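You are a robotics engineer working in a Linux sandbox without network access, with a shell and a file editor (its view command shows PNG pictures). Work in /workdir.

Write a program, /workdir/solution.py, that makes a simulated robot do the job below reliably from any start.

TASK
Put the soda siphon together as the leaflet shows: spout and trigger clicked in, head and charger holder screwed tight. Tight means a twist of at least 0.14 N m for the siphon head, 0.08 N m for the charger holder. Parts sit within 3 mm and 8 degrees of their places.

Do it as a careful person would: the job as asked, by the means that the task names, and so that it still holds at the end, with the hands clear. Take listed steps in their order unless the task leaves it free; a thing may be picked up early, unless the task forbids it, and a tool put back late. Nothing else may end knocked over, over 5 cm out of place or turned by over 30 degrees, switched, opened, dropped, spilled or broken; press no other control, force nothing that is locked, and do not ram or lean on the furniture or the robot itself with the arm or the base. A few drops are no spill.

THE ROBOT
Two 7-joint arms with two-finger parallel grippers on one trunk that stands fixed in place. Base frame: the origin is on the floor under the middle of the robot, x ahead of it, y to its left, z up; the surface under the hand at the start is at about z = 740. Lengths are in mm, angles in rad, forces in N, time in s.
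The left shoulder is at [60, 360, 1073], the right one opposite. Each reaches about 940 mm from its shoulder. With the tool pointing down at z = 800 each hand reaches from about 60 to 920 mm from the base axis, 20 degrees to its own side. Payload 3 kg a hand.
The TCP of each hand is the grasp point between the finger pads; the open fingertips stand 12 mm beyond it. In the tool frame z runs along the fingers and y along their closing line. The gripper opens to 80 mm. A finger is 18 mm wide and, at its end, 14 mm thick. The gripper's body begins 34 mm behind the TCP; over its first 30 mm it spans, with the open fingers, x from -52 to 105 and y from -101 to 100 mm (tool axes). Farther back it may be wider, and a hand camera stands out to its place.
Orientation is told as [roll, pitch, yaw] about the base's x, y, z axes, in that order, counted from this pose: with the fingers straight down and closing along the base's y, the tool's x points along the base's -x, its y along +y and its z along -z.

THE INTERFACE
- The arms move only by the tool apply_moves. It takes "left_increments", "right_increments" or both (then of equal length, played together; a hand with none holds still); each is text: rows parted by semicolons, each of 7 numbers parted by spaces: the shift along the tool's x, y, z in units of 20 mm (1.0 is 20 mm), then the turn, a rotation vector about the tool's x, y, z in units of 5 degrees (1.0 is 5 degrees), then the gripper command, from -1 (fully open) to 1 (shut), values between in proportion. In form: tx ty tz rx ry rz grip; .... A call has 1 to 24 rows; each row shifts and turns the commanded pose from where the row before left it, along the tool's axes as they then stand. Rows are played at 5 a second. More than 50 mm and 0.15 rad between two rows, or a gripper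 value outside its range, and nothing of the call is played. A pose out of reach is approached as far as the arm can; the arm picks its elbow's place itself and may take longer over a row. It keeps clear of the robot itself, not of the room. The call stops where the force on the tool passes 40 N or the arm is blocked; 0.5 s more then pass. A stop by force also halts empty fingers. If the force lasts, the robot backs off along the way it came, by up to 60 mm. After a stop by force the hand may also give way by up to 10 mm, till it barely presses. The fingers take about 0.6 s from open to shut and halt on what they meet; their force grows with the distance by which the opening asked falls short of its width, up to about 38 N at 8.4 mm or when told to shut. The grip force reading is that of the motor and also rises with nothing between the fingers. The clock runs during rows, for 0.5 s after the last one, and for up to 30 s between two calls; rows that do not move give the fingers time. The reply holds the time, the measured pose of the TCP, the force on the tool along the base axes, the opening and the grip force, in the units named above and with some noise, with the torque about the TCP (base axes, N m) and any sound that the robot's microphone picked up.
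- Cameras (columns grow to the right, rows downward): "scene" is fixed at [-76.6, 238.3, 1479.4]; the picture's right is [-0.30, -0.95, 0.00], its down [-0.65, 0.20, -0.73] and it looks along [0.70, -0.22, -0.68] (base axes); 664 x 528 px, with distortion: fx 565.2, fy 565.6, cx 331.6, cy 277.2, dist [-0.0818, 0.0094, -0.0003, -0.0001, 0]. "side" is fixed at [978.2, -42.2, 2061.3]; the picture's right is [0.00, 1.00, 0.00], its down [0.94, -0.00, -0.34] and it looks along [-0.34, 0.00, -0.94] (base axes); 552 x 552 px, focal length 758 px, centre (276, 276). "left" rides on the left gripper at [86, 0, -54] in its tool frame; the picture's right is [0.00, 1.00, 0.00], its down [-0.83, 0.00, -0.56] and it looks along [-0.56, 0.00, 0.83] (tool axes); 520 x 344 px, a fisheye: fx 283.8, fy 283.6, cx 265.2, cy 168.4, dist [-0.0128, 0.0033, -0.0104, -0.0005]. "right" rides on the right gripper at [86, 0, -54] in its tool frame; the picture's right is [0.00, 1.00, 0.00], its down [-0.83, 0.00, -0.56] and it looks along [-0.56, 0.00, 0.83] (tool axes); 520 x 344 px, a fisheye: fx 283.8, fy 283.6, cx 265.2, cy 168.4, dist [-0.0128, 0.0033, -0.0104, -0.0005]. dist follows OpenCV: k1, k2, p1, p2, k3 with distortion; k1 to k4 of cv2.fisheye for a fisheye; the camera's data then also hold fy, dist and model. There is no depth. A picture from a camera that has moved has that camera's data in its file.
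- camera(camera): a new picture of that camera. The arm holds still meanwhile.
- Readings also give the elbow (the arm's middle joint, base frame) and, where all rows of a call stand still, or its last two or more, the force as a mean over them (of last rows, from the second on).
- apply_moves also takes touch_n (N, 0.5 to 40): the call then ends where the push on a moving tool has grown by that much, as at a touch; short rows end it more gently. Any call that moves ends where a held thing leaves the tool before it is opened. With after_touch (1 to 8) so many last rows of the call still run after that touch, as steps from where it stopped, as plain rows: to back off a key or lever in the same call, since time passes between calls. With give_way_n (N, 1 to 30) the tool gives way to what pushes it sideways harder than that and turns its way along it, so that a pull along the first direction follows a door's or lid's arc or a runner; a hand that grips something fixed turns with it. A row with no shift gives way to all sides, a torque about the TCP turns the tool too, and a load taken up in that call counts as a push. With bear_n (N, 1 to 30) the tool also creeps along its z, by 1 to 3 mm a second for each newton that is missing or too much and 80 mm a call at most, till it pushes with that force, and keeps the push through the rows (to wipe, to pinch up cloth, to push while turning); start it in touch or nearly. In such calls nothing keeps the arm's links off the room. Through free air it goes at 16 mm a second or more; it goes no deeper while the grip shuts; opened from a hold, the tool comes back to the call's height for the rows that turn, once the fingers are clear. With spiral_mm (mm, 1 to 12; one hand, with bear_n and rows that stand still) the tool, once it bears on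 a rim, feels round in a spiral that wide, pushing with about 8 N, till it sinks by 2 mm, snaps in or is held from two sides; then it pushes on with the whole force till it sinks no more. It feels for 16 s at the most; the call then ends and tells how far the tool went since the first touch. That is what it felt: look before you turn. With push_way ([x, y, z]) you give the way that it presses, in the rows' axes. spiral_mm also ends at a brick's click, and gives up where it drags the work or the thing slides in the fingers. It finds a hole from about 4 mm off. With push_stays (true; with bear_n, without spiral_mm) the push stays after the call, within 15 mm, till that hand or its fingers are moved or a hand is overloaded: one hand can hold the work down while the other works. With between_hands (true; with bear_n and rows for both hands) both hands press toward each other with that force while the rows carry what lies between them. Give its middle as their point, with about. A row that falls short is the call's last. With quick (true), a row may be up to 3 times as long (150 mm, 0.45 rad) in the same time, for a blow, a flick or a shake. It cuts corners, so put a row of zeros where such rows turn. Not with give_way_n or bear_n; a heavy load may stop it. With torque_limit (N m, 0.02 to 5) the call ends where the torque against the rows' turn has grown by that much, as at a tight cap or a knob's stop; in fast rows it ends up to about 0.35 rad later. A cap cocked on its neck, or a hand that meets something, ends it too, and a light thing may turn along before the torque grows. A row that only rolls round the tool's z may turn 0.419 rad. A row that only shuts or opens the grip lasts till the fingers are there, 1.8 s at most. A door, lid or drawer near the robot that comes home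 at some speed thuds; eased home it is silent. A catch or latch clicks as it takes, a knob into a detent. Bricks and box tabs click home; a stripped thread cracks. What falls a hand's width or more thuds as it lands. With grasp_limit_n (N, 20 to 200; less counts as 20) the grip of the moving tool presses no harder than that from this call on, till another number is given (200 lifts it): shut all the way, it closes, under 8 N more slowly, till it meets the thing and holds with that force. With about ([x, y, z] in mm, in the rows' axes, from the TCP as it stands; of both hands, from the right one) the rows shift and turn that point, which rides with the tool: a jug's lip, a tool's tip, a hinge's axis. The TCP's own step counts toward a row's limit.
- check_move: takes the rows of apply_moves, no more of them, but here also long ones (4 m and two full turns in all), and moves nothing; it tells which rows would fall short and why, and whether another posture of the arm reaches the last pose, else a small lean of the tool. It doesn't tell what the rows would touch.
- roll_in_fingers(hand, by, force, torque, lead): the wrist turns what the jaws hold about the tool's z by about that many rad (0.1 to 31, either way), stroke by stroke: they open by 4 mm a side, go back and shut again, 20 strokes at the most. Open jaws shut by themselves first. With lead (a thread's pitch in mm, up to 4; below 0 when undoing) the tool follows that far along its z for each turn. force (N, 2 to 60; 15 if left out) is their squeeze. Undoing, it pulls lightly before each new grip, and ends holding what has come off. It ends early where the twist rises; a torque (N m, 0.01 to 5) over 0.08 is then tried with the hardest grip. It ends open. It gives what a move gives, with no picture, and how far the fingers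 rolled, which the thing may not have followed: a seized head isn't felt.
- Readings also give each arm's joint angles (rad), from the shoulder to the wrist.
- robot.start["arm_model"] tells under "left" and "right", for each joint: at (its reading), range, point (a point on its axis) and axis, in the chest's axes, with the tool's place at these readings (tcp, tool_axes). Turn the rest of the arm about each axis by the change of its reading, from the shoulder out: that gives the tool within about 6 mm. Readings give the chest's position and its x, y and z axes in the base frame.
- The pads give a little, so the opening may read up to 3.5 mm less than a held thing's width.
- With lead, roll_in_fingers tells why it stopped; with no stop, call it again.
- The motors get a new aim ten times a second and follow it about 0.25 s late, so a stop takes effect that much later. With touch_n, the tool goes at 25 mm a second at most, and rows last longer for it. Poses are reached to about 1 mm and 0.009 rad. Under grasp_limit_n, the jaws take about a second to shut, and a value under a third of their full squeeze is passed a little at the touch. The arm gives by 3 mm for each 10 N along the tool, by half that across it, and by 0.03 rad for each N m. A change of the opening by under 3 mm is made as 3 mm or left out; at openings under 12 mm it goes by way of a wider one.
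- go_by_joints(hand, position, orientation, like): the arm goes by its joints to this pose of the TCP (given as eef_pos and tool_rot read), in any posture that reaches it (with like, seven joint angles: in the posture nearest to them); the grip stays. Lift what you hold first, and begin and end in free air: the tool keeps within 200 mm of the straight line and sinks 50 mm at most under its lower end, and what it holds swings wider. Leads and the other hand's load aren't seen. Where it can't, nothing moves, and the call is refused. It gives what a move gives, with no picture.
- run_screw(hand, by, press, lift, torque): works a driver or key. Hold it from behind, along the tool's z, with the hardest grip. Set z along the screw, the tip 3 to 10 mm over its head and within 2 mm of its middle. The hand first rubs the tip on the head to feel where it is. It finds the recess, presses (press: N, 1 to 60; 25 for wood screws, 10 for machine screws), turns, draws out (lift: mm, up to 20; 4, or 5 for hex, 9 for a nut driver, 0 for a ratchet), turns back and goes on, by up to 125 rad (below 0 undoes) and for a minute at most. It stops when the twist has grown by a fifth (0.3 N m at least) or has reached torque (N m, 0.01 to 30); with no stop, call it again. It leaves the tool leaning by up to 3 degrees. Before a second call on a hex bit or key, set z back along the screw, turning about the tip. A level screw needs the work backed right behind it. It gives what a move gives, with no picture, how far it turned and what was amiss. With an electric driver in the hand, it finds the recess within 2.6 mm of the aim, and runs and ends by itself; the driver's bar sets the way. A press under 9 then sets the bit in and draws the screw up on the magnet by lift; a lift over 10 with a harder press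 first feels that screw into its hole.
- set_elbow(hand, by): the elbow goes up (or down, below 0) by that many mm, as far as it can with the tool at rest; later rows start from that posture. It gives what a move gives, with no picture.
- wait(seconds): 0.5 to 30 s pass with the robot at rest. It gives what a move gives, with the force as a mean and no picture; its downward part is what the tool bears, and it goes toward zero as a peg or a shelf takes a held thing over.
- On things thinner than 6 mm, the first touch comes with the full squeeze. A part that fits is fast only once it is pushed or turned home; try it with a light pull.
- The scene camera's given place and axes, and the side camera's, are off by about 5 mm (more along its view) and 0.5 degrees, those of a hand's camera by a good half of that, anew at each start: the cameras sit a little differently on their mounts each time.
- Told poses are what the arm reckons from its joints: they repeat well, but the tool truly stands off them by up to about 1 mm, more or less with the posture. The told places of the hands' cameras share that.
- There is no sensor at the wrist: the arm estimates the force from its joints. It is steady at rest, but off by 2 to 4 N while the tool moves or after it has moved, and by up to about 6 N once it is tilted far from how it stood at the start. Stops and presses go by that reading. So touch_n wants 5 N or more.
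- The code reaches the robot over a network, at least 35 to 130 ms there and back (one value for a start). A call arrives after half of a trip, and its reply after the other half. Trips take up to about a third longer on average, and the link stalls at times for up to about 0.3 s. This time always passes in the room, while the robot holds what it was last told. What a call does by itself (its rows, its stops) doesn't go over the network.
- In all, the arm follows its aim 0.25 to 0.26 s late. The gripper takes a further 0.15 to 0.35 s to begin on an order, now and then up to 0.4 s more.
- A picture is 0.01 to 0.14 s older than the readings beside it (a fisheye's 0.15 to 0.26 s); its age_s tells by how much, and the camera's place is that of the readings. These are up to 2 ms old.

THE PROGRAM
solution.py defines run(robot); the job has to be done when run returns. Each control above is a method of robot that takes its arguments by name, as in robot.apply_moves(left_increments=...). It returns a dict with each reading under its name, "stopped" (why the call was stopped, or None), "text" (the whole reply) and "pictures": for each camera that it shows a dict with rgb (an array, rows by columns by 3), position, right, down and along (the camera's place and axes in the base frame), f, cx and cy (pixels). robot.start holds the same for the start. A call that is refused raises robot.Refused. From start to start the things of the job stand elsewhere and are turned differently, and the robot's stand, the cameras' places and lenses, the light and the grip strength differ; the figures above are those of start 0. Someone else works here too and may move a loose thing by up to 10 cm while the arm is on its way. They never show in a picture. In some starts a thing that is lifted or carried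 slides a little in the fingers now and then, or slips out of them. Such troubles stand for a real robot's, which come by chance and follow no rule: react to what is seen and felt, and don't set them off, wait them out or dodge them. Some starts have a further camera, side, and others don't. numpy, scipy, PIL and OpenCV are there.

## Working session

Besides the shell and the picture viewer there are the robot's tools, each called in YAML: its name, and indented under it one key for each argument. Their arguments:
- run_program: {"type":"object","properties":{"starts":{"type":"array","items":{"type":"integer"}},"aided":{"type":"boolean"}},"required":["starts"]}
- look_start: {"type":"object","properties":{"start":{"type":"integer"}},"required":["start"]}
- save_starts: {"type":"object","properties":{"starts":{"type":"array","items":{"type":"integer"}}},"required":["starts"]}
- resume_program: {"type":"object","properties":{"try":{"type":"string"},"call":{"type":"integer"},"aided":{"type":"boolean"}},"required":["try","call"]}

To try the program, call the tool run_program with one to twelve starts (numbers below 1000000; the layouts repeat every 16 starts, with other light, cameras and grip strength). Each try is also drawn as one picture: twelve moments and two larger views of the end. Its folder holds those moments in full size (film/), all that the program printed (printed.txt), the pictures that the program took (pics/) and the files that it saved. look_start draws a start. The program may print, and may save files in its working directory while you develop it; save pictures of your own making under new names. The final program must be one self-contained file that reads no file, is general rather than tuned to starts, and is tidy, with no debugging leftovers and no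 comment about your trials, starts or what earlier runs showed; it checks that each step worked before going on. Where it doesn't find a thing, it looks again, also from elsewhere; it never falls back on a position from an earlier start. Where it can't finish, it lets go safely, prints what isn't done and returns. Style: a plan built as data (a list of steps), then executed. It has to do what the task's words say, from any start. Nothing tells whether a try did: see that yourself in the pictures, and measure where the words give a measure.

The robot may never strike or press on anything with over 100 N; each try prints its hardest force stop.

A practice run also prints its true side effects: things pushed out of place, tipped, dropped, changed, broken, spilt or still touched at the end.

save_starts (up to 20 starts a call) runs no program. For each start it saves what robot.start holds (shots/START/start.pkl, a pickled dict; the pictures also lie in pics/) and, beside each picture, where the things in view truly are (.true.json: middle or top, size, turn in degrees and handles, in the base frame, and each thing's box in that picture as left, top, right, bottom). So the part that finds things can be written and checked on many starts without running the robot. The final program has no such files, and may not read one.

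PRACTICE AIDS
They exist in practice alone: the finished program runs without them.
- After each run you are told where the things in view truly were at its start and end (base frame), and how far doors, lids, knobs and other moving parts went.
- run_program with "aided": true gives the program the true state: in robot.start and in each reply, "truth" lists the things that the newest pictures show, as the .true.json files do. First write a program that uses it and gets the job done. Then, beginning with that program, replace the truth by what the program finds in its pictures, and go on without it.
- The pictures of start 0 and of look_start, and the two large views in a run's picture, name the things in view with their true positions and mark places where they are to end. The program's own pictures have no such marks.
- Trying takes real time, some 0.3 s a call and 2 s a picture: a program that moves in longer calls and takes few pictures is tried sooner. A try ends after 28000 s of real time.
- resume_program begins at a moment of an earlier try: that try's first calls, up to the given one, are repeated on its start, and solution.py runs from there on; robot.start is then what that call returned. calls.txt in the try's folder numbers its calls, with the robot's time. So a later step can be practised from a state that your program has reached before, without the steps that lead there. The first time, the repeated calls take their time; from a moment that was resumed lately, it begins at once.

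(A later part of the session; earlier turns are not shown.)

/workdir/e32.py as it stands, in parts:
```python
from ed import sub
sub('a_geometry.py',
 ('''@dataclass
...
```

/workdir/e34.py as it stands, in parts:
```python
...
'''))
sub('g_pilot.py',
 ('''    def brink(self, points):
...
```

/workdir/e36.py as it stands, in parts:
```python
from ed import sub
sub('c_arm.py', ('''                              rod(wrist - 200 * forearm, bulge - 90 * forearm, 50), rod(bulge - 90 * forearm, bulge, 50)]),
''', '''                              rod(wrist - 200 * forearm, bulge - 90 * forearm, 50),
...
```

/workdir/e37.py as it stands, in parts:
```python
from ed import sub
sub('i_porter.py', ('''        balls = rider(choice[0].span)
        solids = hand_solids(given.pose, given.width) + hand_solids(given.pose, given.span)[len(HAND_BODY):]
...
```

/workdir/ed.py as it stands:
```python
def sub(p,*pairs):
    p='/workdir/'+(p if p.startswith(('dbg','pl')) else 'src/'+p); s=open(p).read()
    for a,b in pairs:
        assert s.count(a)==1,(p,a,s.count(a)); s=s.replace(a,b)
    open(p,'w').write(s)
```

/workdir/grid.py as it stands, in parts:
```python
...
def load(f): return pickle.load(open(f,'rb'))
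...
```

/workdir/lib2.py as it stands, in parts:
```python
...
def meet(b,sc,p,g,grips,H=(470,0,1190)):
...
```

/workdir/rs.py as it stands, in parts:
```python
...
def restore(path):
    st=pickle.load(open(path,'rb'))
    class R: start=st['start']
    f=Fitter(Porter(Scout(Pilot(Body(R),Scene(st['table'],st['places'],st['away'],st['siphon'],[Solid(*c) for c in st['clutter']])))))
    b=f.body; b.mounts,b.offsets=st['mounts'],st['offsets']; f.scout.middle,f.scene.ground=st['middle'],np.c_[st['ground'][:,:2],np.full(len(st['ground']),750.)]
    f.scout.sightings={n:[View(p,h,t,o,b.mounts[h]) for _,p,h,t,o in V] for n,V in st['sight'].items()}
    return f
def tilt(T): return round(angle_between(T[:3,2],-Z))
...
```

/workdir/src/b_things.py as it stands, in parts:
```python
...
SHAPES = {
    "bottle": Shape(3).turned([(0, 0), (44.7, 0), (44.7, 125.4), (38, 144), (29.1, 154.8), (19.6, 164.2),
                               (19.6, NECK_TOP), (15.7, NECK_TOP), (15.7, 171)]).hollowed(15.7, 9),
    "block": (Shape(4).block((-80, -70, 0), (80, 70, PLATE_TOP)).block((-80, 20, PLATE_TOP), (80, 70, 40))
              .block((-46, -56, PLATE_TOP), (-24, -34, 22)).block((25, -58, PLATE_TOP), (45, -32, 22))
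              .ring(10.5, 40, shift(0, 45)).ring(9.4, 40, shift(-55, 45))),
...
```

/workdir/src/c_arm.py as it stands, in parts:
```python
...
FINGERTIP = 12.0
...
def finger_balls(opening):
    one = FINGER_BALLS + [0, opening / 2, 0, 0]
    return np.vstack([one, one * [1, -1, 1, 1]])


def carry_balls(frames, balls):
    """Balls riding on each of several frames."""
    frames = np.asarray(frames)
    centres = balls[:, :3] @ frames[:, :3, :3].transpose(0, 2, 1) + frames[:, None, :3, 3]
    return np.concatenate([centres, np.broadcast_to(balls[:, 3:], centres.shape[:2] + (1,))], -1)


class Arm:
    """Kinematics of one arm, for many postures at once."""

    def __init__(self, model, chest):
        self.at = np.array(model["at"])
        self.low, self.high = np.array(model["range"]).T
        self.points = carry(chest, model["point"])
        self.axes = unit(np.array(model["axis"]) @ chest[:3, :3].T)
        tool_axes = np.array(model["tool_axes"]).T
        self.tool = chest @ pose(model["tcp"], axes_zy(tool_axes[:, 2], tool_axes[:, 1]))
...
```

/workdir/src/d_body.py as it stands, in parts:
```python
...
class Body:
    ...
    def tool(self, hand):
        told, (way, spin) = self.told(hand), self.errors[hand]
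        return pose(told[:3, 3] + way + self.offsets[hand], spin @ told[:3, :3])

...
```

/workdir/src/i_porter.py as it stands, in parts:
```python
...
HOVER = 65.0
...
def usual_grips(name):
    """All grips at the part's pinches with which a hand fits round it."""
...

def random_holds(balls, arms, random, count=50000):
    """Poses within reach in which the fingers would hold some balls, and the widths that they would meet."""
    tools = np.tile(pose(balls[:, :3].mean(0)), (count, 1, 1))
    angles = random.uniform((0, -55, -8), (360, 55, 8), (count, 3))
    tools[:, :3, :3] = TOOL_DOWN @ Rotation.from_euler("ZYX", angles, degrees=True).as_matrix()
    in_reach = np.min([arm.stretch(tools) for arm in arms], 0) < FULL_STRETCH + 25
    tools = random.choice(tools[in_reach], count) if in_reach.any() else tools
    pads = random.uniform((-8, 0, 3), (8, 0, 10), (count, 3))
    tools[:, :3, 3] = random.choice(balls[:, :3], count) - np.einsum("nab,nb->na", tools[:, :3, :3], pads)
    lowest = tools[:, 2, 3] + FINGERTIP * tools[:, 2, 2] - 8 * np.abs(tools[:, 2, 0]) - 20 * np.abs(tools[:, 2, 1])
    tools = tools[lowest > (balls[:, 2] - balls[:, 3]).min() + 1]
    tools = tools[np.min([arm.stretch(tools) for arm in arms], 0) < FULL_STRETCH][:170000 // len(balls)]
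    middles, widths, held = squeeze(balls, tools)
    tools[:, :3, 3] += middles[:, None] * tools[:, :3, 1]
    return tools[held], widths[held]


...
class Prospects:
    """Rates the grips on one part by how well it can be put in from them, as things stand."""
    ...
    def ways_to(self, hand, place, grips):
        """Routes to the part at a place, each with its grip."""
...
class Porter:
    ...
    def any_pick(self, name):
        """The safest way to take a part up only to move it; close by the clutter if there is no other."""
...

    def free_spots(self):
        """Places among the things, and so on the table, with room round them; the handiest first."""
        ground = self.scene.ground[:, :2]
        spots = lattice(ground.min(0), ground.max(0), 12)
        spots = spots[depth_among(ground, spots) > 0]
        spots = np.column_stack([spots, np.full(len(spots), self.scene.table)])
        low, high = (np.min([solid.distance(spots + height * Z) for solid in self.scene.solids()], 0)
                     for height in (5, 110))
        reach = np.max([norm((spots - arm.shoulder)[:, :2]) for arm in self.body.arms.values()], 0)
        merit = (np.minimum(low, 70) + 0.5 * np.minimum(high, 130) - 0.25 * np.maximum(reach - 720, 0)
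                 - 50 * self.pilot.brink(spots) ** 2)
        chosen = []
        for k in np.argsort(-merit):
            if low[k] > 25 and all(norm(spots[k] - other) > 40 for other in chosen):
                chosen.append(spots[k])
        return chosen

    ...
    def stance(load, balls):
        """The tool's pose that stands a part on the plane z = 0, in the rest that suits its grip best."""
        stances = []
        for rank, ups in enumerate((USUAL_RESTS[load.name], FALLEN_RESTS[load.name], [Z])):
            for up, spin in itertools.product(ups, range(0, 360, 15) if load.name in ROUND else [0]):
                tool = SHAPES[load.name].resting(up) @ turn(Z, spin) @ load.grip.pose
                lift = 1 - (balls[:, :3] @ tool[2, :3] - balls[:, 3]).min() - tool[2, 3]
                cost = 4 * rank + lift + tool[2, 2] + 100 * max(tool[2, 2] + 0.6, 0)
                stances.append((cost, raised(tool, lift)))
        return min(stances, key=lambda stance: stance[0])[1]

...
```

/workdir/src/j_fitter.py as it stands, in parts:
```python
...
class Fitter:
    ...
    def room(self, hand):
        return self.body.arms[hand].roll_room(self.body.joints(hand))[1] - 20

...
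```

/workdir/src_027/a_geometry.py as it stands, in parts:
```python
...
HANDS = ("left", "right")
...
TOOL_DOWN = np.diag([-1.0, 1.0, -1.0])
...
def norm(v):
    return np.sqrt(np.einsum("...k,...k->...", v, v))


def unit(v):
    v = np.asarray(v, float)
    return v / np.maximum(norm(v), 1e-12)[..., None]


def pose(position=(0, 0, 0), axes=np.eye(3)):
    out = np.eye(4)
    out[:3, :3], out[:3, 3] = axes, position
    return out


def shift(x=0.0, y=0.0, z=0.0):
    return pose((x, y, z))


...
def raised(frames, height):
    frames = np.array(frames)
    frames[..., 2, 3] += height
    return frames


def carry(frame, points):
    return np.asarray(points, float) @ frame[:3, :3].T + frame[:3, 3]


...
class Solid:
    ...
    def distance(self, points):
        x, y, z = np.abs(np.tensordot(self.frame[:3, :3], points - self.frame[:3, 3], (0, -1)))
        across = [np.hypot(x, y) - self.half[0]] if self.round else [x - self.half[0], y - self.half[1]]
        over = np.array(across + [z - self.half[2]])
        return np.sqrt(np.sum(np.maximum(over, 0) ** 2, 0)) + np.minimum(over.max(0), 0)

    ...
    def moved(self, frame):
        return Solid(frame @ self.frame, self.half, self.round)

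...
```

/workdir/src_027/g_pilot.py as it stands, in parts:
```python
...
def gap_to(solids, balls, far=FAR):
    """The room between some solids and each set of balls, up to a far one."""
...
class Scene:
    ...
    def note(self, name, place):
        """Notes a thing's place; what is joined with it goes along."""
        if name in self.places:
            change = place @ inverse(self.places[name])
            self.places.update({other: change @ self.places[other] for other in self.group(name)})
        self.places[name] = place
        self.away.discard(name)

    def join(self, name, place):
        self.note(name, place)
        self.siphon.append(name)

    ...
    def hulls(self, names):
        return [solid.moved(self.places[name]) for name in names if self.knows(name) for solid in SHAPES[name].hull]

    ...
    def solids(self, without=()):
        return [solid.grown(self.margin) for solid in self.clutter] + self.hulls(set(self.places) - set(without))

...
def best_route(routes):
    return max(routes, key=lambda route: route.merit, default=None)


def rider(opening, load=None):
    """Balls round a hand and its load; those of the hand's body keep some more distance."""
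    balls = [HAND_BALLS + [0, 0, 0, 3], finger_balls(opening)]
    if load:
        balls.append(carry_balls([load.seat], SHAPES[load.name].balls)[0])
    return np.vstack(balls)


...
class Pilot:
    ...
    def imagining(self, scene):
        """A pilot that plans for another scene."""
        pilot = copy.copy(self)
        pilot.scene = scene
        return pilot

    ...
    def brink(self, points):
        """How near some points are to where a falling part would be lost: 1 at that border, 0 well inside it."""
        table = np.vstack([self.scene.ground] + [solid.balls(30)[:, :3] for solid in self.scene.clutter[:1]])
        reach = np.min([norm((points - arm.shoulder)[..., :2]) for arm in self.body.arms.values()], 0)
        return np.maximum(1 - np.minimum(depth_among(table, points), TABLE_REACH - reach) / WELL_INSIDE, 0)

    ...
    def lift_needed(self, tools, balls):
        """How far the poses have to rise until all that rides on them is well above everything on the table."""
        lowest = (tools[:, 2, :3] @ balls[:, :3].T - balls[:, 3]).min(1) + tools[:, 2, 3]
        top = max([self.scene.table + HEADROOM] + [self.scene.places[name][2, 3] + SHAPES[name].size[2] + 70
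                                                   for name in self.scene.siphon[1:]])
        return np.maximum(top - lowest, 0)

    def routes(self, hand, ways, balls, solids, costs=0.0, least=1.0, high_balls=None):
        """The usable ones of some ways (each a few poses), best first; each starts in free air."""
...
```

```bash
cd /workdir && cat > e39.py <<'EOF'
from ed import sub
sub('i_porter.py', ('''def random_holds(balls, arms, random, count=50000):
    """Poses within reach in which the fingers would hold some balls, and the widths that they would meet."""
    tools = np.tile(pose(balls[:, :3].mean(0)), (count, 1, 1))
    angles = random.uniform((0, -55, -8), (360, 55, 8), (count, 3))
    tools[:, :3, :3] = TOOL_DOWN @ Rotation.from_euler("ZYX", angles, degrees=True).as_matrix()
    in_reach''', '''def random_tools(point, most_roll, random, count):
    """Poses at a point, turned any way and leaning, but with the closing line nearly level."""
    tools = np.tile(pose(point), (count, 1, 1))
    angles = random.uniform((0, -55, -most_roll), (360, 55, most_roll), (count, 3))
    tools[:, :3, :3] = TOOL_DOWN @ Rotation.from_euler("ZYX", angles, degrees=True).as_matrix()
    return tools


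def random_shoves(name, place, count=20000):
    """Poses of shut fingers close beside a part, and for each a level step by which they would push it."""
    random, balls = np.random.default_rng(0), carry_balls([place], SHAPES[name].balls)[0]
    hull, fingers = [solid.moved(place) for solid in SHAPES[name].hull], finger_balls(0)
    tools, ways = random_tools(np.zeros(3), 25, random, count), unit(random.normal(size=(count, 3)) * (1, 1, 0))
    tools[:, :3, 3] = (random.choice(balls[:, :3], count) - FINGERTIP * tools[:, :3, 2]
                       - random.uniform(15, 45, (count, 1)) * ways)
    tools = raised(tools, (balls[:, 2] - balls[:, 3]).min() + 3 - lowest(tools, fingers))
    fingers = carry_balls(tools, fingers)
    keep = (gap_to(hull, fingers, 4) > 3) & (gap_to(hull, fingers + np.pad(12 * ways, ((0, 0), (0, 1)))[:, None], 0) < -3)
    return tools[keep], (ways * random.uniform(35, 90, (count, 1)))[keep]


def random_holds(balls, arms, random, count=50000):
    """Poses within reach in which the fingers would hold some balls, and the widths that they would meet."""
    tools = random_tools(balls[:, :3].mean(0), 8, random, count)
    in_reach'''), ('''    lowest = tools[:, 2, 3] + FINGERTIP * tools[:, 2, 2] - 8 * np.abs(tools[:, 2, 0]) - 20 * np.abs(tools[:, 2, 1])
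    tools = tools[lowest > ''', '''    tips = tools[:, 2, 3] + FINGERTIP * tools[:, 2, 2] - 8 * np.abs(tools[:, 2, 0]) - 20 * np.abs(tools[:, 2, 1])
    tools = tools[tips > '''), ('''    def free_spots(self):
''', '''    def room_at(self, spots, without=()):
        """How far some spots on the table are from other things, and how handy they are."""
        low, high = (np.min([solid.distance(spots + height * Z) for solid in self.scene.solids(without)], 0)
                     for height in (5, 110))
        reach = np.max([norm((spots - arm.shoulder)[:, :2]) for arm in self.body.arms.values()], 0)
        return low, (np.minimum(low, 70) + 0.5 * np.minimum(high, 130) - 0.25 * np.maximum(reach - 720, 0)
                     - 50 * self.pilot.brink(spots) ** 2)

    def plan_shove(self, name):
        """A route on which shut fingers push a part toward more room."""
        place, scene = self.scene.places[name], replace(self.scene, margin=0)
        tools, steps = random_shoves(name, place)
        ways = np.stack([tools @ shift(z=-HOVER), tools, shifted(tools, steps / 2), shifted(tools, steps)], 1)
        gaps = gap_to(scene.solids([name]), carry_balls(shifted(place, steps / 3), SHAPES[name].balls), 0)
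        gaps = np.minimum(gaps, gap_to(scene.solids([name]), carry_balls(shifted(place, steps), SHAPES[name].balls), 0))
        coming = carry_balls(tools, np.vstack([rider(0), finger_balls(0) - [0, 0, 20, 0]]))
        keep = (gaps > -2) & (gap_to(scene.hulls([name]), coming, 3) > 2)
        ends = carry(place, SHAPES[name].middle) * (1, 1, 0) + scene.table * Z + steps[keep]
        costs = 3 * tools[keep, 2, 2] - self.room_at(ends, [name])[1] / 8
        return best_route(route for hand in HANDS
                          for route in self.pilot.imagining(scene).routes(hand, ways[keep], rider(0), scene.solids([name]), costs, 0.5))

    def free_spots(self):
'''), ('''        low, high = (np.min([solid.distance(spots + height * Z) for solid in self.scene.solids()], 0)
                     for height in (5, 110))
        reach = np.max([norm((spots - arm.shoulder)[:, :2]) for arm in self.body.arms.values()], 0)
        merit = (np.minimum(low, 70) + 0.5 * np.minimum(high, 130) - 0.25 * np.maximum(reach - 720, 0)
                 - 50 * self.pilot.brink(spots) ** 2)
        chosen = []
''', '''        (low, merit), chosen = self.room_at(spots), []
'''))
sub('a_geometry.py', ('''def carry(frame''', '''def shifted(frames, steps):
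    """Poses moved by steps along the base's axes."""
    frames = np.array(np.broadcast_to(frames, (len(steps), 4, 4)))
    frames[:, :3, 3] += steps
    return frames


def carry(frame'''))
sub('c_arm.py', ('''class Arm:
''', '''def lowest(frames, balls):
    """How far down the balls reach on each of several frames."""
    return (frames[:, 2, :3] @ balls[:, :3].T - balls[:, 3]).min(1) + frames[:, 2, 3]


class Arm:
'''))
sub('g_pilot.py', ('''        lowest = (tools[:, 2, :3] @ balls[:, :3].T - balls[:, 3]).min(1) + tools[:, 2, 3]
''', ''), ('np.maximum(top - lowest, 0)', 'np.maximum(top - lowest(tools, balls), 0)'))
sub('i_porter.py', ('''                lift = 1 - (balls[:, :3] @ tool[2, :3] - balls[:, 3]).min() - tool[2, 3]
''', '''                lift = 1 - lowest(tool[None], balls)[0]
'''))
EOF
python3 e39.py && cat > sh1.py <<'EOF'
from rs import *
import time
cases=sum([pickle.load(open(p,'rb')) for p in sorted(glob.glob('nopick_*3.pkl'))],[])
for k,(path,name,P) in list(enumerate(cases))[int(sys.argv[1])::2]:
    f=restore(path); out=[]
    for n in range(3):
        f.scene.note(name,P); t=time.time()
        r=f.porter.plan_shove(name)
        if not r: out.append(f'NOSHOVE {time.time()-t:.0f}s'); break
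        st=(r.poses[-1]-r.poses[2])[:3,3]; out.append(f'{r.hand[0]} tilt{tilt(r.poses[2])} {st.round()[:2]} m{r.merit:.0f} {time.time()-t:.0f}s')
        P=pose(st-8*unit(st))@P; f.scene.note(name,P); pr=Prospects(f.pilot,name)
        if any(True for h in HANDS for _ in pr.ways_to(h,P,usual_grips(name))) or bool(f.porter.any_pick(name).route): out.append('OK'); break
    print(k,name,path[5:-4],carry(cases[k][2],SHAPES[name].middle).round()[:2],' | '.join(out),flush=True)
EOF
export OMP_NUM_THREADS=1 OPENBLAS_NUM_THREADS=1; (timeout 550 python3 sh1.py 0 > sh_a.txt 2>&1 &); timeout 550 python3 sh1.py 1 > sh_b.txt 2>&1; sleep 15; sort -n sh_a.txt sh_b.txt | cut -c1-200
```

```text
0 seal 027_start40/state103 [ 586. -123.] NOSHOVE 3s
1 seal 024_start32/state142 [784. -42.] NOSHOVE 4s
2 sleeve 023_start30/state66 [515. 447.] NOSHOVE 4s
3 seal 027_start39/state101 [ 644. -146.] NOSHOVE 2s
4 spout 027_start46/state380 [598. 427.] NOSHOVE 3s
5 sleeve 024_start45/state65 [631.  -4.] NOSHOVE 4s
6 charger 027_start46/state553 [515. 450.] l tilt23 [-66.  -3.] m0 8s | OK
7 seal 024_start35/state99 [570. -47.] NOSHOVE 3s
8 seal 024_start38/state103 [434.  49.] NOSHOVE 4s
9 head 024_start44/state327 [700. -26.] NOSHOVE 9s
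10 seal 024_start38/state103 [431.  71.] l tilt56 [  9. -42.] m-3 7s | OK
11 seal 023_start24/state100 [351. -37.] NOSHOVE 4s
12 seal 027_start33/state101 [ 432. -150.] NOSHOVE 4s
13 seal 024_start34/state106 [505. -68.] NOSHOVE 5s
14 spout 024_start35/state435 [ 549. -109.] NOSHOVE 3s
15 sleeve 027_start43/state62 [509. -19.] NOSHOVE 6s
16 charger 024_start36/state431 [393.  25.] r tilt47 [69. 28.] m10 12s | OK
17 sleeve 024_start34/state67 [ 492. -114.] NOSHOVE 5s
18 trigger 024_start44/state556 [627.  41.] NOSHOVE 4s
19 seal 027_start37/state105 [562. -66.] NOSHOVE 3s
20 head 024_start44/state327 [713. -31.] NOSHOVE 7s
21 tube 027_start42/state140 [ 709. -272.] r tilt17 [ 6. 39.] m4 3s | OK
22 tube 027_start39/state168 [ 588. -246.] NOSHOVE 2s
23 trigger 023_start26/state542 [ 484. -232.] l tilt33 [28. 63.] m5 4s | OK
24 charger 024_start35/state547 [551. -66.] NOSHOVE 8s
25 head 024_start44/state327 [726.  15.] NOSHOVE 8s
26 trigger 024_start44/state556 [711. -28.] NOSHOVE 3s
27 holder 024_start36/state512 [ 499. -107.] NOSHOVE 4s
28 seal 027_start41/state98 [ 632. -143.] l tilt17 [51. 11.] m6 4s | l tilt12 [38.  5.] m5 3s | r tilt13 [-58. -18.] m4 3s
29 tube 023_start31/state134 [ 645. -141.] NOSHOVE 2s
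31 holder 024_start36/state512 [ 552. -103.] r tilt32 [-53.  -4.] m0 4s | NOSHOVE 4s
33 holder 024_start36/state512 [ 499. -106.] NOSHOVE 3s
35 charger 023_start26/state598 [ 640. -267.] r tilt40 [41. -0.] m5 8s | OK
37 tube 023_start26/state134 [ 650. -295.] NOSHOVE 3s
39 spout 024_start35/state435 [ 560. -201.] NOSHOVE 3s
```

```bash
cd /workdir && ls && wc -l src/*.py && cat sh1.py
```

```text
bt1.py
bt2.py
build.py
c32.py
cal0.py
cd1.py
crop.py
cs.py
dbg.py
dev.py
di1.py
di_a.txt
di_b.txt
dims.py
dims2.py
e1.py
e2.py
e3.py
e30.py
e31.py
e32.py
e33.py
e34.py
e35.py
e36.py
e37.py
e38.py
e39.py
e4.py
e5.py
ed.py
ex1.py
exp.py
fd1.py
fd2.py
fd3.py
fing.py
g32.py
grid.py
hg1.py
hy1.py
hy2.py
hy3.py
lg.sh
lib0.py
lib1.py
lib2.py
lib3.py
m1.py
mc1.py
mc2.py
mc_b3.txt
mc_f3.txt
mc_free1.txt
mc_free2.txt
mc_k3.txt
mc_l3.txt
mc_leaf1.txt
mc_leaf2.txt
mo1.png
mo1.py
mont.py
nopick_block3.pkl
nopick_bottle3.pkl
nopick_free3.pkl
nopick_leaf3.pkl
np1.py
or1.py
ov1.py
par.pkl
pf1.py
pics
pl1.py
pl10.py
pl11.py
pl2.py
pl3.py
pl4.py
pl5.py
pl6.py
pl7.py
pl8.py
pl9.py
po.pkl
ray.py
rs.py
runs
s4.py
sh1.py
sh_a.txt
sh_b.txt
shapes0.py
shots
sl1.py
solution.py
sp1.py
src
src_021
src_027
src_v1
src_v2
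start0
sv.py
t1.py
t2.py
t3.py
t4.py
t47.py
t47b.py
t5.py
tmp1.py
tw.py
tw2.py
undef.py
v
x1.py
x2.py
   169 src/a_geometry.py
   119 src/b_shapes.py
   165 src/b_things.py
   150 src/c_arm.py
   100 src/d_body.py
   234 src/e_vision.py
   134 src/f_finder.py
   307 src/g_pilot.py
   194 src/h_scout.py
   410 src/i_porter.py
   311 src/j_fitter.py
    56 src/z_plan.py
  2349 total
from rs import *
import time
cases=sum([pickle.load(open(p,'rb')) for p in sorted(glob.glob('nopick_*3.pkl'))],[])
for k,(path,name,P) in list(enumerate(cases))[int(sys.argv[1])::2]:
    f=restore(path); out=[]
    for n in range(3):
        f.scene.note(name,P); t=time.time()
        r=f.porter.plan_shove(name)
        if not r: out.append(f'NOSHOVE {time.time()-t:.0f}s'); break
        st=(r.poses[-1]-r.poses[2])[:3,3]; out.append(f'{r.hand[0]} tilt{tilt(r.poses[2])} {st.round()[:2]} m{r.merit:.0f} {time.time()-t:.0f}s')
        P=pose(st-8*unit(st))@P; f.scene.note(name,P); pr=Prospects(f.pilot,name)
        if any(True for h in HANDS for _ in pr.ways_to(h,P,usual_grips(name))) or bool(f.porter.any_pick(name).route): out.append('OK'); break
    print(k,name,path[5:-4],carry(cases[k][2],SHAPES[name].middle).round()[:2],' | '.join(out),flush=True)
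```

```bash
cd /workdir && cat src/i_porter.py
```

```text
# ---------------------------------------------------------------- grips, and getting a part into the right one

HOVER = 65.0
HANDOVER_COST, DETOUR_COST = 6.0, 22.0


@cache
def usual_grips(name):
    """All grips at the part's pinches with which a hand fits round it."""
    found, kinds = [], itertools.count()
    for pinch in PINCHES[name]:
        balls = np.vstack([HAND_BALLS, finger_balls(pinch.width + CLEARANCE) - [0, 0, 20, 0],
                           *(finger_balls(pinch.width + 2) + [error, 0, 0, 0] for error in (-2, 2))])
        sides = (1,) if name in ROUND else (1, -1)
        for (rank, (x, z)), side, tilt in itertools.product(enumerate(pinch.pads), sides, range(-180, 180, 15)):
            axes = axes_zy(X if pinch.line[2] else -Z, side * pinch.line)
            frame = pose(pinch.point, axes) @ turn(Y, tilt) @ shift(-x, 0, -z)
            if gap_to(SHAPES[name].hull, carry_balls([frame], balls))[0] > 0:
                kind, final = next(kinds), abs(tilt) <= pinch.lean
                found += [Grip(turn(Z, spin) @ frame, pinch.width, kind, 0.5 * rank + final * abs(tilt) / 20, final)
                          for spin in (range(0, 360, 15) if name in ROUND else [0])]
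    return found


def squeeze(balls, tools):
    """For each tool: where between its fingers some balls lie, how wide they are, and whether they would be held."""
    x, y, z, radius = np.moveaxis(carry_balls(inverse(tools), balls), -1, 0)
    between_pads = (np.abs(x) < 8) & (np.abs(z) < 10)
    near_fingers = (np.abs(x) < 9.5 + radius) & (z < FINGERTIP + 1 + radius)
    contacts, held, rows = [], True, np.arange(len(tools))
    for side in (-1, 1):
        first = np.where(between_pads, side * y + radius, -np.inf).argmax(1)
        reach = np.where(near_fingers, side * y + radius, -WIDEST).max(1)
        contacts.append(np.array([x[rows, first], side * reach, z[rows, first]]))
        held &= between_pads[rows, first] & (reach - (side * y + radius)[rows, first] < 3)
    dx, width, dz = contacts[1] - contacts[0]
    opposed = (np.hypot(dx, dz) < 2 + 0.25 * width) & (np.abs(contacts)[:, 0].max(0) < 6)
    turns_along = width < 16
    return contacts[0][1] + width / 2, width, held & (opposed | turns_along)


def random_tools(point, most_roll, random, count):
    """Poses at a point, turned any way and leaning, but with the closing line nearly level."""
    tools = np.tile(pose(point), (count, 1, 1))
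    angles = random.uniform((0, -55, -most_roll), (360, 55, most_roll), (count, 3))
    tools[:, :3, :3] = TOOL_DOWN @ Rotation.from_euler("ZYX", angles, degrees=True).as_matrix()
    return tools


def random_shoves(name, place, count=20000):
    """Poses of shut fingers close beside a part, and for each a level step by which they would push it."""
    random, balls = np.random.default_rng(0), carry_balls([place], SHAPES[name].balls)[0]
    hull, fingers = [solid.moved(place) for solid in SHAPES[name].hull], finger_balls(0)
    tools, ways = random_tools(np.zeros(3), 25, random, count), unit(random.normal(size=(count, 3)) * (1, 1, 0))
    tools[:, :3, 3] = (random.choice(balls[:, :3], count) - FINGERTIP * tools[:, :3, 2]
                       - random.uniform(15, 45, (count, 1)) * ways)
    tools = raised(tools, (balls[:, 2] - balls[:, 3]).min() + 3 - lowest(tools, fingers))
    fingers = carry_balls(tools, fingers)
    keep = (gap_to(hull, fingers, 4) > 3) & (gap_to(hull, fingers + np.pad(12 * ways, ((0, 0), (0, 1)))[:, None], 0) < -3)
    return tools[keep], (ways * random.uniform(35, 90, (count, 1)))[keep]


def random_holds(balls, arms, random, count=50000):
    """Poses within reach in which the fingers would hold some balls, and the widths that they would meet."""
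    tools = random_tools(balls[:, :3].mean(0), 8, random, count)
    in_reach = np.min([arm.stretch(tools) for arm in arms], 0) < FULL_STRETCH + 25
    tools = random.choice(tools[in_reach], count) if in_reach.any() else tools
    pads = random.uniform((-8, 0, 3), (8, 0, 10), (count, 3))
    tools[:, :3, 3] = random.choice(balls[:, :3], count) - np.einsum("nab,nb->na", tools[:, :3, :3], pads)
    tips = tools[:, 2, 3] + FINGERTIP * tools[:, 2, 2] - 8 * np.abs(tools[:, 2, 0]) - 20 * np.abs(tools[:, 2, 1])
    tools = tools[tips > (balls[:, 2] - balls[:, 3]).min() + 1]
    tools = tools[np.min([arm.stretch(tools) for arm in arms], 0) < FULL_STRETCH][:170000 // len(balls)]
    middles, widths, held = squeeze(balls, tools)
    tools[:, :3, 3] += middles[:, None] * tools[:, :3, 1]
    return tools[held], widths[held]


def makeshift_grips(name, place, arms):
    """Grips at random spots, good only for moving a part that no usual grip gets at."""
    random, balls, found = np.random.default_rng(0), carry_balls([place], SHAPES[name].balls)[0], []
    for _ in range(12):
        tools, widths = random_holds(balls, arms, random)
        thick = np.flatnonzero(widths > 0.85 * min(pinch.width for pinch in PINCHES[name]))[:250]
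        tools, widths = inverse(place) @ tools[thick], 4 * np.ceil(widths[thick] / 4)
        for width in np.unique(widths[widths < WIDEST]):
            alike = tools[widths == width]
            gaps = gap_to(SHAPES[name].hull, carry_balls(alike, rider(min(width + CLEARANCE, WIDEST))), 2)
            found += [Grip(tool, width, cost=2 + width / 8, firm=False) for tool in alike[gaps > 1]]
    return found


@dataclass
class Pick:
    """A way to take a part up, rated together with all that has to follow."""
    route: Route = None
    grip: Grip = None
    merit: float = -np.inf


class Prospects:
    """Rates the grips on one part by how well it can be put in from them, as things stand."""

    def __init__(self, pilot, name):
        self.pilot, self.scene, self.name = pilot, pilot.scene, name
        self.ways, self.merits = {}, {}

    def floors(self, tools, width):
        """For tools that hold the part at its place: how far above it the fingers or the part itself stop."""
        joint, solids = JOINTS[self.name], self.scene.hulls(self.scene.siphon)
        fingers = carry_balls(tools, np.vstack([finger_balls(width), finger_balls(width + CLEARANCE)]))
        floors = np.full(len(tools), np.nan)
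        for height in np.arange(joint.rest, joint.loose + 0.1, 0.5):
            left = np.flatnonzero(np.isnan(floors))
            floors[left[gap_to(solids, fingers[left] + [0, 0, height, 0], 1) > 0.45]] = height
        return floors

    def way_in(self, hand, grip):
        """The best route on which a hand can put the part in with a grip."""
        name, home = self.name, self.scene.home(self.name)
        homes = np.array([home @ turn(Z, spin) for spin in ([0] if name in SOCKETS else range(0, 360, 15))])
        floors = self.floors(homes @ grip.pose, grip.width)
        if not (usable := np.isfinite(floors)).any():
            return None
        tools, floors = homes[usable] @ grip.pose, floors[usable]
        # The head's sockets are to lie across the way to the farther shoulder, within both arms' reach.
        farther = max((home[:3, 3] - arm.shoulder for arm in self.pilot.body.arms.values()), key=norm)
        costs = 4 * np.abs(homes[usable, :3, 0] @ unit(farther)) * (name == "head") * (norm(farther) > 650)
        ways = np.stack([raised(tools, JOINTS[name].clear + 22), raised(tools, floors)], 1)
        return best_route(self.pilot.routes(hand, ways, rider(grip.span), self.scene.solids([name]), costs, 0.4,
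                                            rider(grip.span, Load(name, grip))))

    def worth(self, hand, grip):
        if (hand, grip.kind) not in self.ways:
            self.ways[hand, grip.kind] = self.way_in(hand, grip) if grip.final else None
        return route.merit if (route := self.ways[hand, grip.kind]) else -np.inf

    def takeover(self, giver, given, least):
        """The best grip with which the other hand can take the part over, if its merit is more than the least."""
        choice = [grip for grip in usual_grips(self.name) if grip.final]
        balls = rider(choice[0].span)
        balls = np.vstack([balls, balls - [0, 0, 30, 0], finger_balls(choice[0].width)])
        solids = hand_solids(given.pose, given.width) + hand_solids(given.pose, given.span)[len(HAND_BODY):]
        gaps = gap_to(solids, carry_balls([grip.pose for grip in choice], balls), 6)
        bounds = [(2 * np.log(gap / 6) - grip.cost - HANDOVER_COST, grip)
                  for grip, gap in zip(choice, gaps) if gap > 2]
        taken = None
        for bound, grip in sorted(bounds, key=lambda pair: -pair[0]):
            if bound > least and (merit := bound + self.worth(OTHER[giver], grip)) > least:
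                taken, least = grip, merit
        return taken, least

    def sequel(self, hand, grip, least=-np.inf):
        """What best follows a grip: the other hand's grip if it is to take over, and the merit."""
        merit = max(self.worth(hand, grip), least)
        return self.takeover(hand, grip, merit) if grip.firm and merit < -HANDOVER_COST else (None, merit)

    def ways_to(self, hand, place, grips):
        """Routes to the part at a place, each with its grip."""
        grips = [grip for grip in grips if (up := place[2, :3] @ grip.pose[:3, :3])[2] < -0.6 and abs(up[1]) < 0.45]
        for width in {grip.width for grip in grips}:
            choice = [grip for grip in grips if grip.width == width]
            tools = place @ np.array([grip.pose for grip in choice])
            ways = np.stack([tools @ shift(z=-HOVER), tools], 1)
            costs = np.degrees(np.arccos(np.minimum(-tools[:, 2, 2], 1))) / 20 + 8 * np.abs(tools[:, 2, 1])
            for route in self.pilot.routes(hand, ways, rider(choice[0].span), self.scene.solids([self.name]),
                                           costs + [grip.cost for grip in choice], 0.5):
                yield route, choice[route.index]

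    def best_pick(self, place, grips):
        best = Pick()
        hopes = [Pick(route, grip, route.merit - HANDOVER_COST * (not grip.final))
                 for hand in HANDS for route, grip in self.ways_to(hand, place, grips)]
        for hope in sorted(hopes, key=lambda hope: -hope.merit):
            if hope.merit > best.merit:
                if (key := (hope.route.hand, hope.grip.kind)) not in self.merits:
                    self.merits[key] = self.sequel(hope.route.hand, hope.grip, -DETOUR_COST)[1]
                if hope.route.merit + self.merits[key] > best.merit:
                    best = replace(hope, merit=hope.route.merit + self.merits[key])
        return best


class Porter:
    """Takes parts up, passes them from hand to hand and sets them down."""

    def __init__(self, scout):
        self.scout, self.pilot, self.body, self.scene = scout, scout.pilot, scout.body, scout.scene

    def any_pick(self, name):
        """The safest way to take a part up only to move it; close by the clutter if there is no other."""
        place = self.scene.places[name]
        grips = usual_grips(name) + makeshift_grips(name, place, self.body.arms.values())
        for scene in (self.scene, replace(self.scene, margin=-5)):
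            prospects = Prospects(self.pilot.imagining(scene), name)
            if ways := [way for hand in HANDS for way in prospects.ways_to(hand, place, grips)]:
                return Pick(*max(ways, key=lambda way: way[0].merit))
        return Pick()

    def plan_pick(self, prospects):
        name = prospects.name
        pick = prospects.best_pick(self.scene.places[name], usual_grips(name))
        if pick.merit < -DETOUR_COST:
            pick = self.any_pick(name)
        if not pick.route:
            self.scene.doubt(name)
            raise Trouble(f"no hand can get at the {name}")
        return pick

    def shut(self, hand, grip, hard):
        """Shuts the fingers; tells whether they have met something of the grip's width."""
        self.body.jaws(hand, 0, grasp_limit_n=HARDEST if hard else GENTLE)
        return max(2, grip.firm * (grip.width - 4.5)) < self.body.opening(hand) < grip.width + 3

    def reach_to(self, hand, target):
        """Brings open fingers round a part, along their own direction."""
        near = target @ shift(z=-18)
        met = self.pilot.feel(hand, [near], 10, 10)
        if not met:
            self.pilot.aim(hand, (0, 0, 0), near[:3, 3])
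            met = self.pilot.feel(hand, [target], 3, 7)
        if norm(self.body.tool(hand)[:3, 3] - target[:3, 3]) > (2.5 if met else 5):
            self.pilot.back_off(hand, 40)
            raise Trouble(f"the {hand} hand {'met something' if met else 'fell short'} on its way to a grip")

    def take(self, name, pick):
        hand, grip = pick.route.hand, pick.grip
        self.pilot.park(OTHER[hand])
        self.body.asked[hand] = grip.span
        self.pilot.enter(pick.route)
        target = self.scout.confirm(name, hand) @ grip.pose
        self.reach_to(hand, target)
        if not self.shut(hand, grip, name in SOCKETS):
            self.body.jaws(hand, grip.span + 6)
            self.pilot.back_off(hand)
            raise Trouble(f"the {hand} hand missed the {name}")
        self.pilot.loads[hand] = Load(name, grip)
        self.scene.away.add(name)
        self.pilot.move(hand, [raised(target, 45)], 10)
        self.pilot.draw_in(hand)

    def let_go(self, hand):
        load, place = self.pilot.loads[hand], self.pilot.held_place(hand)
        self.pilot.loads[hand] = None
        self.scene.lose(load.name, place)
        self.body.jaws(hand, self.body.opening(hand) + CLEARANCE + 2)
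        self.pilot.back_off(hand)

    def meeting(self, giver, taken):
        """The poses and postures in which one hand holds a part out and the other stands ready for it."""
        arms, taker, side = self.body.arms, OTHER[giver], np.sign(self.body.arms[giver].shoulder[1])
        spots = lattice((470, -200, 450), (530, 200, 450), 20) + self.scene.table * Z
        parts = np.tile(pose(spots[(self.pilot.brink(spots) + norm(spots[:, :2]) / 400).argmin()]), (3000, 1, 1))
        parts[:, :3, :3] = Rotation.random(len(parts), np.random.default_rng(1)).as_matrix()
        gives, takes = parts @ self.pilot.loads[giver].grip.pose, parts @ taken.pose
        keep = ((side * gives[:, 1, 2] < -0.3) & (side * takes[:, 1, 2] > 0.3)
                & (np.maximum(gives[:, 2, 2], takes[:, 2, 2]) < 0.2))
        if not keep.any():
            raise Trouble("the hands cannot meet")
        gives, takes = gives[keep], takes[keep]
        readies = takes @ shift(z=-130)
        (give_joints, ok_a), (ready_joints, ok_b) = arms[giver].solve(gives), arms[taker].solve(readies)
        take_joints, ok_c = arms[taker].solve(takes, ready_joints)
        margins = np.min([arms[giver].margin(give_joints), arms[taker].margin(ready_joints),
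                          arms[taker].margin(take_joints)], 0)
        merit = (np.minimum(margins, 0.5) - 0.3 * np.abs(gives[:, 2, 2] - takes[:, 2, 2])
                 - 0.2 * (np.abs(gives[:, 0, 2]) + np.abs(takes[:, 0, 2]))
                 - self.pilot.dread(giver, gives) - self.pilot.dread(taker, readies))
        for k in sorted(np.flatnonzero(ok_a & ok_b & ok_c & (margins > 0.15)), key=lambda k: -merit[k]):
            giving, taking = arms[giver].balls(give_joints[k])[0], arms[taker].balls(take_joints[k])[0]
            if min(gap_to(ball_solids(giving), taking), gap_to(self.scene.solids(), np.vstack([giving, taking]))) > 20:
                return gives[k], give_joints[k], readies[k], ready_joints[k]
        raise Trouble("the hands cannot meet")

    def hand_over(self, giver, taken):
        taker, load = OTHER[giver], self.pilot.loads[giver]
        give, give_joints, ready, ready_joints = self.meeting(giver, taken)
        self.pilot.goals = {giver: give, taker: ready}
        self.pilot.park(taker)
        self.pilot.swing(giver, give, give_joints)
        self.pilot.swing(taker, ready, ready_joints)
        self.pilot.exits[taker] = ready
        self.body.asked[taker] = taken.span
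        self.pilot.move(taker, [ready @ shift(z=130 - HOVER)])
        self.scout.follow_load(giver, self.scout.both_look(giver))
        target = self.pilot.held_place(giver) @ taken.pose
        if gap_to(self.pilot.hand_solids(giver), carry_balls([target], rider(taken.span))[0]) < 0.5:
            raise Trouble(f"the {load.name} leaves no room for the {taker} hand")
        self.reach_to(taker, target)
        if not self.shut(taker, taken, load.name in SOCKETS):
            self.body.jaws(taker, taken.span)
            raise Trouble(f"the {taker} hand missed the {load.name}")
        del self.pilot.exits[taker]
        self.pilot.loads.update({taker: Load(load.name, taken), giver: None})
        self.body.jaws(giver, load.grip.span)
        self.pilot.back_off(giver, 110)
        self.pilot.park(giver)

    def room_at(self, spots, without=()):
        """How far some spots on the table are from other things, and how handy they are."""
        low, high = (np.min([solid.distance(spots + height * Z) for solid in self.scene.solids(without)], 0)
                     for height in (5, 110))
        reach = np.max([norm((spots - arm.shoulder)[:, :2]) for arm in self.body.arms.values()], 0)
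        return low, (np.minimum(low, 70) + 0.5 * np.minimum(high, 130) - 0.25 * np.maximum(reach - 720, 0)
                     - 50 * self.pilot.brink(spots) ** 2)

    def plan_shove(self, name):
        """A route on which shut fingers push a part toward more room."""
        place, scene = self.scene.places[name], replace(self.scene, margin=0)
        tools, steps = random_shoves(name, place)
        ways = np.stack([tools @ shift(z=-HOVER), tools, shifted(tools, steps / 2), shifted(tools, steps)], 1)
        gaps = gap_to(scene.solids([name]), carry_balls(shifted(place, steps / 3), SHAPES[name].balls), 0)
        gaps = np.minimum(gaps, gap_to(scene.solids([name]), carry_balls(shifted(place, steps), SHAPES[name].balls), 0))
        coming = carry_balls(tools, np.vstack([rider(0), finger_balls(0) - [0, 0, 20, 0]]))
        keep = (gaps > -2) & (gap_to(scene.hulls([name]), coming, 3) > 2)
        ends = carry(place, SHAPES[name].middle) * (1, 1, 0) + scene.table * Z + steps[keep]
        costs = 3 * tools[keep, 2, 2] - self.room_at(ends, [name])[1] / 8
        return best_route(route for hand in HANDS
                          for route in self.pilot.imagining(scene).routes(hand, ways[keep], rider(0), scene.solids([name]), costs, 0.5))

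    def free_spots(self):
        """Places among the things, and so on the table, with room round them; the handiest first."""
        ground = self.scene.ground[:, :2]
        spots = lattice(ground.min(0), ground.max(0), 12)
        spots = spots[depth_among(ground, spots) > 0]
        spots = np.column_stack([spots, np.full(len(spots), self.scene.table)])
        (low, merit), chosen = self.room_at(spots), []
        for k in np.argsort(-merit):
            if low[k] > 25 and all(norm(spots[k] - other) > 40 for other in chosen):
                chosen.append(spots[k])
        return chosen

    @staticmethod
    def stance(load, balls):
        """The tool's pose that stands a part on the plane z = 0, in the rest that suits its grip best."""
        stances = []
        for rank, ups in enumerate((USUAL_RESTS[load.name], FALLEN_RESTS[load.name], [Z])):
            for up, spin in itertools.product(ups, range(0, 360, 15) if load.name in ROUND else [0]):
                tool = SHAPES[load.name].resting(up) @ turn(Z, spin) @ load.grip.pose
                lift = 1 - lowest(tool[None], balls)[0]
                cost = 4 * rank + lift + tool[2, 2] + 100 * max(tool[2, 2] + 0.6, 0)
                stances.append((cost, raised(tool, lift)))
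        return min(stances, key=lambda stance: stance[0])[1]

    def ways_down(self, hand, least):
        """Routes on which a hand can set its part down with the least room round it; the handiest places first."""
        load = self.pilot.loads[hand]
        balls = rider(load.grip.span + 2, load)
        stance = self.stance(load, balls)
        for spot in self.free_spots():
            tools = np.array([pose(spot) @ turn(Z, yaw) @ stance for yaw in range(0, 360, 30)])
            ways = np.stack([raised(tools, 30), tools], 1)
            yield from self.pilot.routes(hand, ways, balls, self.scene.solids(), least=least)[:6]

    def way_back(self, hand):
        """The route on which a hand can put its part back where it lay."""
        load = self.pilot.loads[hand]
        tool = raised(self.scene.places[load.name] @ load.grip.pose, 1)
        solids = replace(self.scene, margin=-5).solids()
        return best_route(self.pilot.routes(hand, [[raised(tool, 30), tool]], rider(load.grip.span), solids, least=0))

    def plan_drop(self, hand, prospects):
        """A route to a free place at which the hand's part can be taken up well again, else back to its old one."""
        load, options = self.pilot.loads[hand], []
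        for route in itertools.islice(self.ways_down(hand, 4), 48):
            pick = prospects.best_pick(route.poses[-1] @ load.seat, usual_grips(load.name))
            options.append(replace(route, merit=route.merit + max(pick.merit, -50)))
            if options[-1].merit > -HANDOVER_COST - 4 - 0.25 * len(options):
                break
        if not (route := best_route(options) or next(self.ways_down(hand, 0.5), None) or self.way_back(hand)):
            raise Trouble(f"there is no place to set the {load.name} down")
        return route

    def set_down(self, hand, prospects=None):
        name = self.pilot.loads[hand].name
        route = self.plan_drop(hand, prospects or Prospects(self.pilot, name))
        self.pilot.park(OTHER[hand])
        self.pilot.enter(route)
        self.pilot.feel(hand, [raised(route.poses[-1], -2)], 3, 6)
        self.let_go(hand)
        self.scout.need(name)

    def fetch(self, name):
        """Gets a part into a grip in which it can be put in; gives the route on which it is."""
        for _ in range(9):
            prospects, hand = Prospects(self.pilot, name), self.pilot.holder()
            if not hand:
                self.scout.need(name)
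                self.take(name, self.plan_pick(prospects))
                continue
            grip = self.pilot.loads[hand].grip
            taken, merit = prospects.sequel(hand, grip)
            if taken:
                self.hand_over(hand, taken)
            elif np.isfinite(merit):
                return prospects.ways[hand, grip.kind]
            else:
                self.set_down(hand, prospects)
        raise Trouble(f"the {name} cannot be brought into a good grip")

    def make_handy(self, name):
        """Moves a part to a better place if it would be hard to get at once the head is on."""
        later = Prospects(self.pilot.imagining(self.scene.once_joined("head")), name)
        if not self.pilot.holder():
            self.scout.need(name)
            handy = later.best_pick(self.scene.places[name], usual_grips(name)).merit > -DETOUR_COST
            if handy or not (pick := self.any_pick(name)).route:
                return
            self.take(name, pick)
        self.set_down(self.pilot.holder(), later)
```

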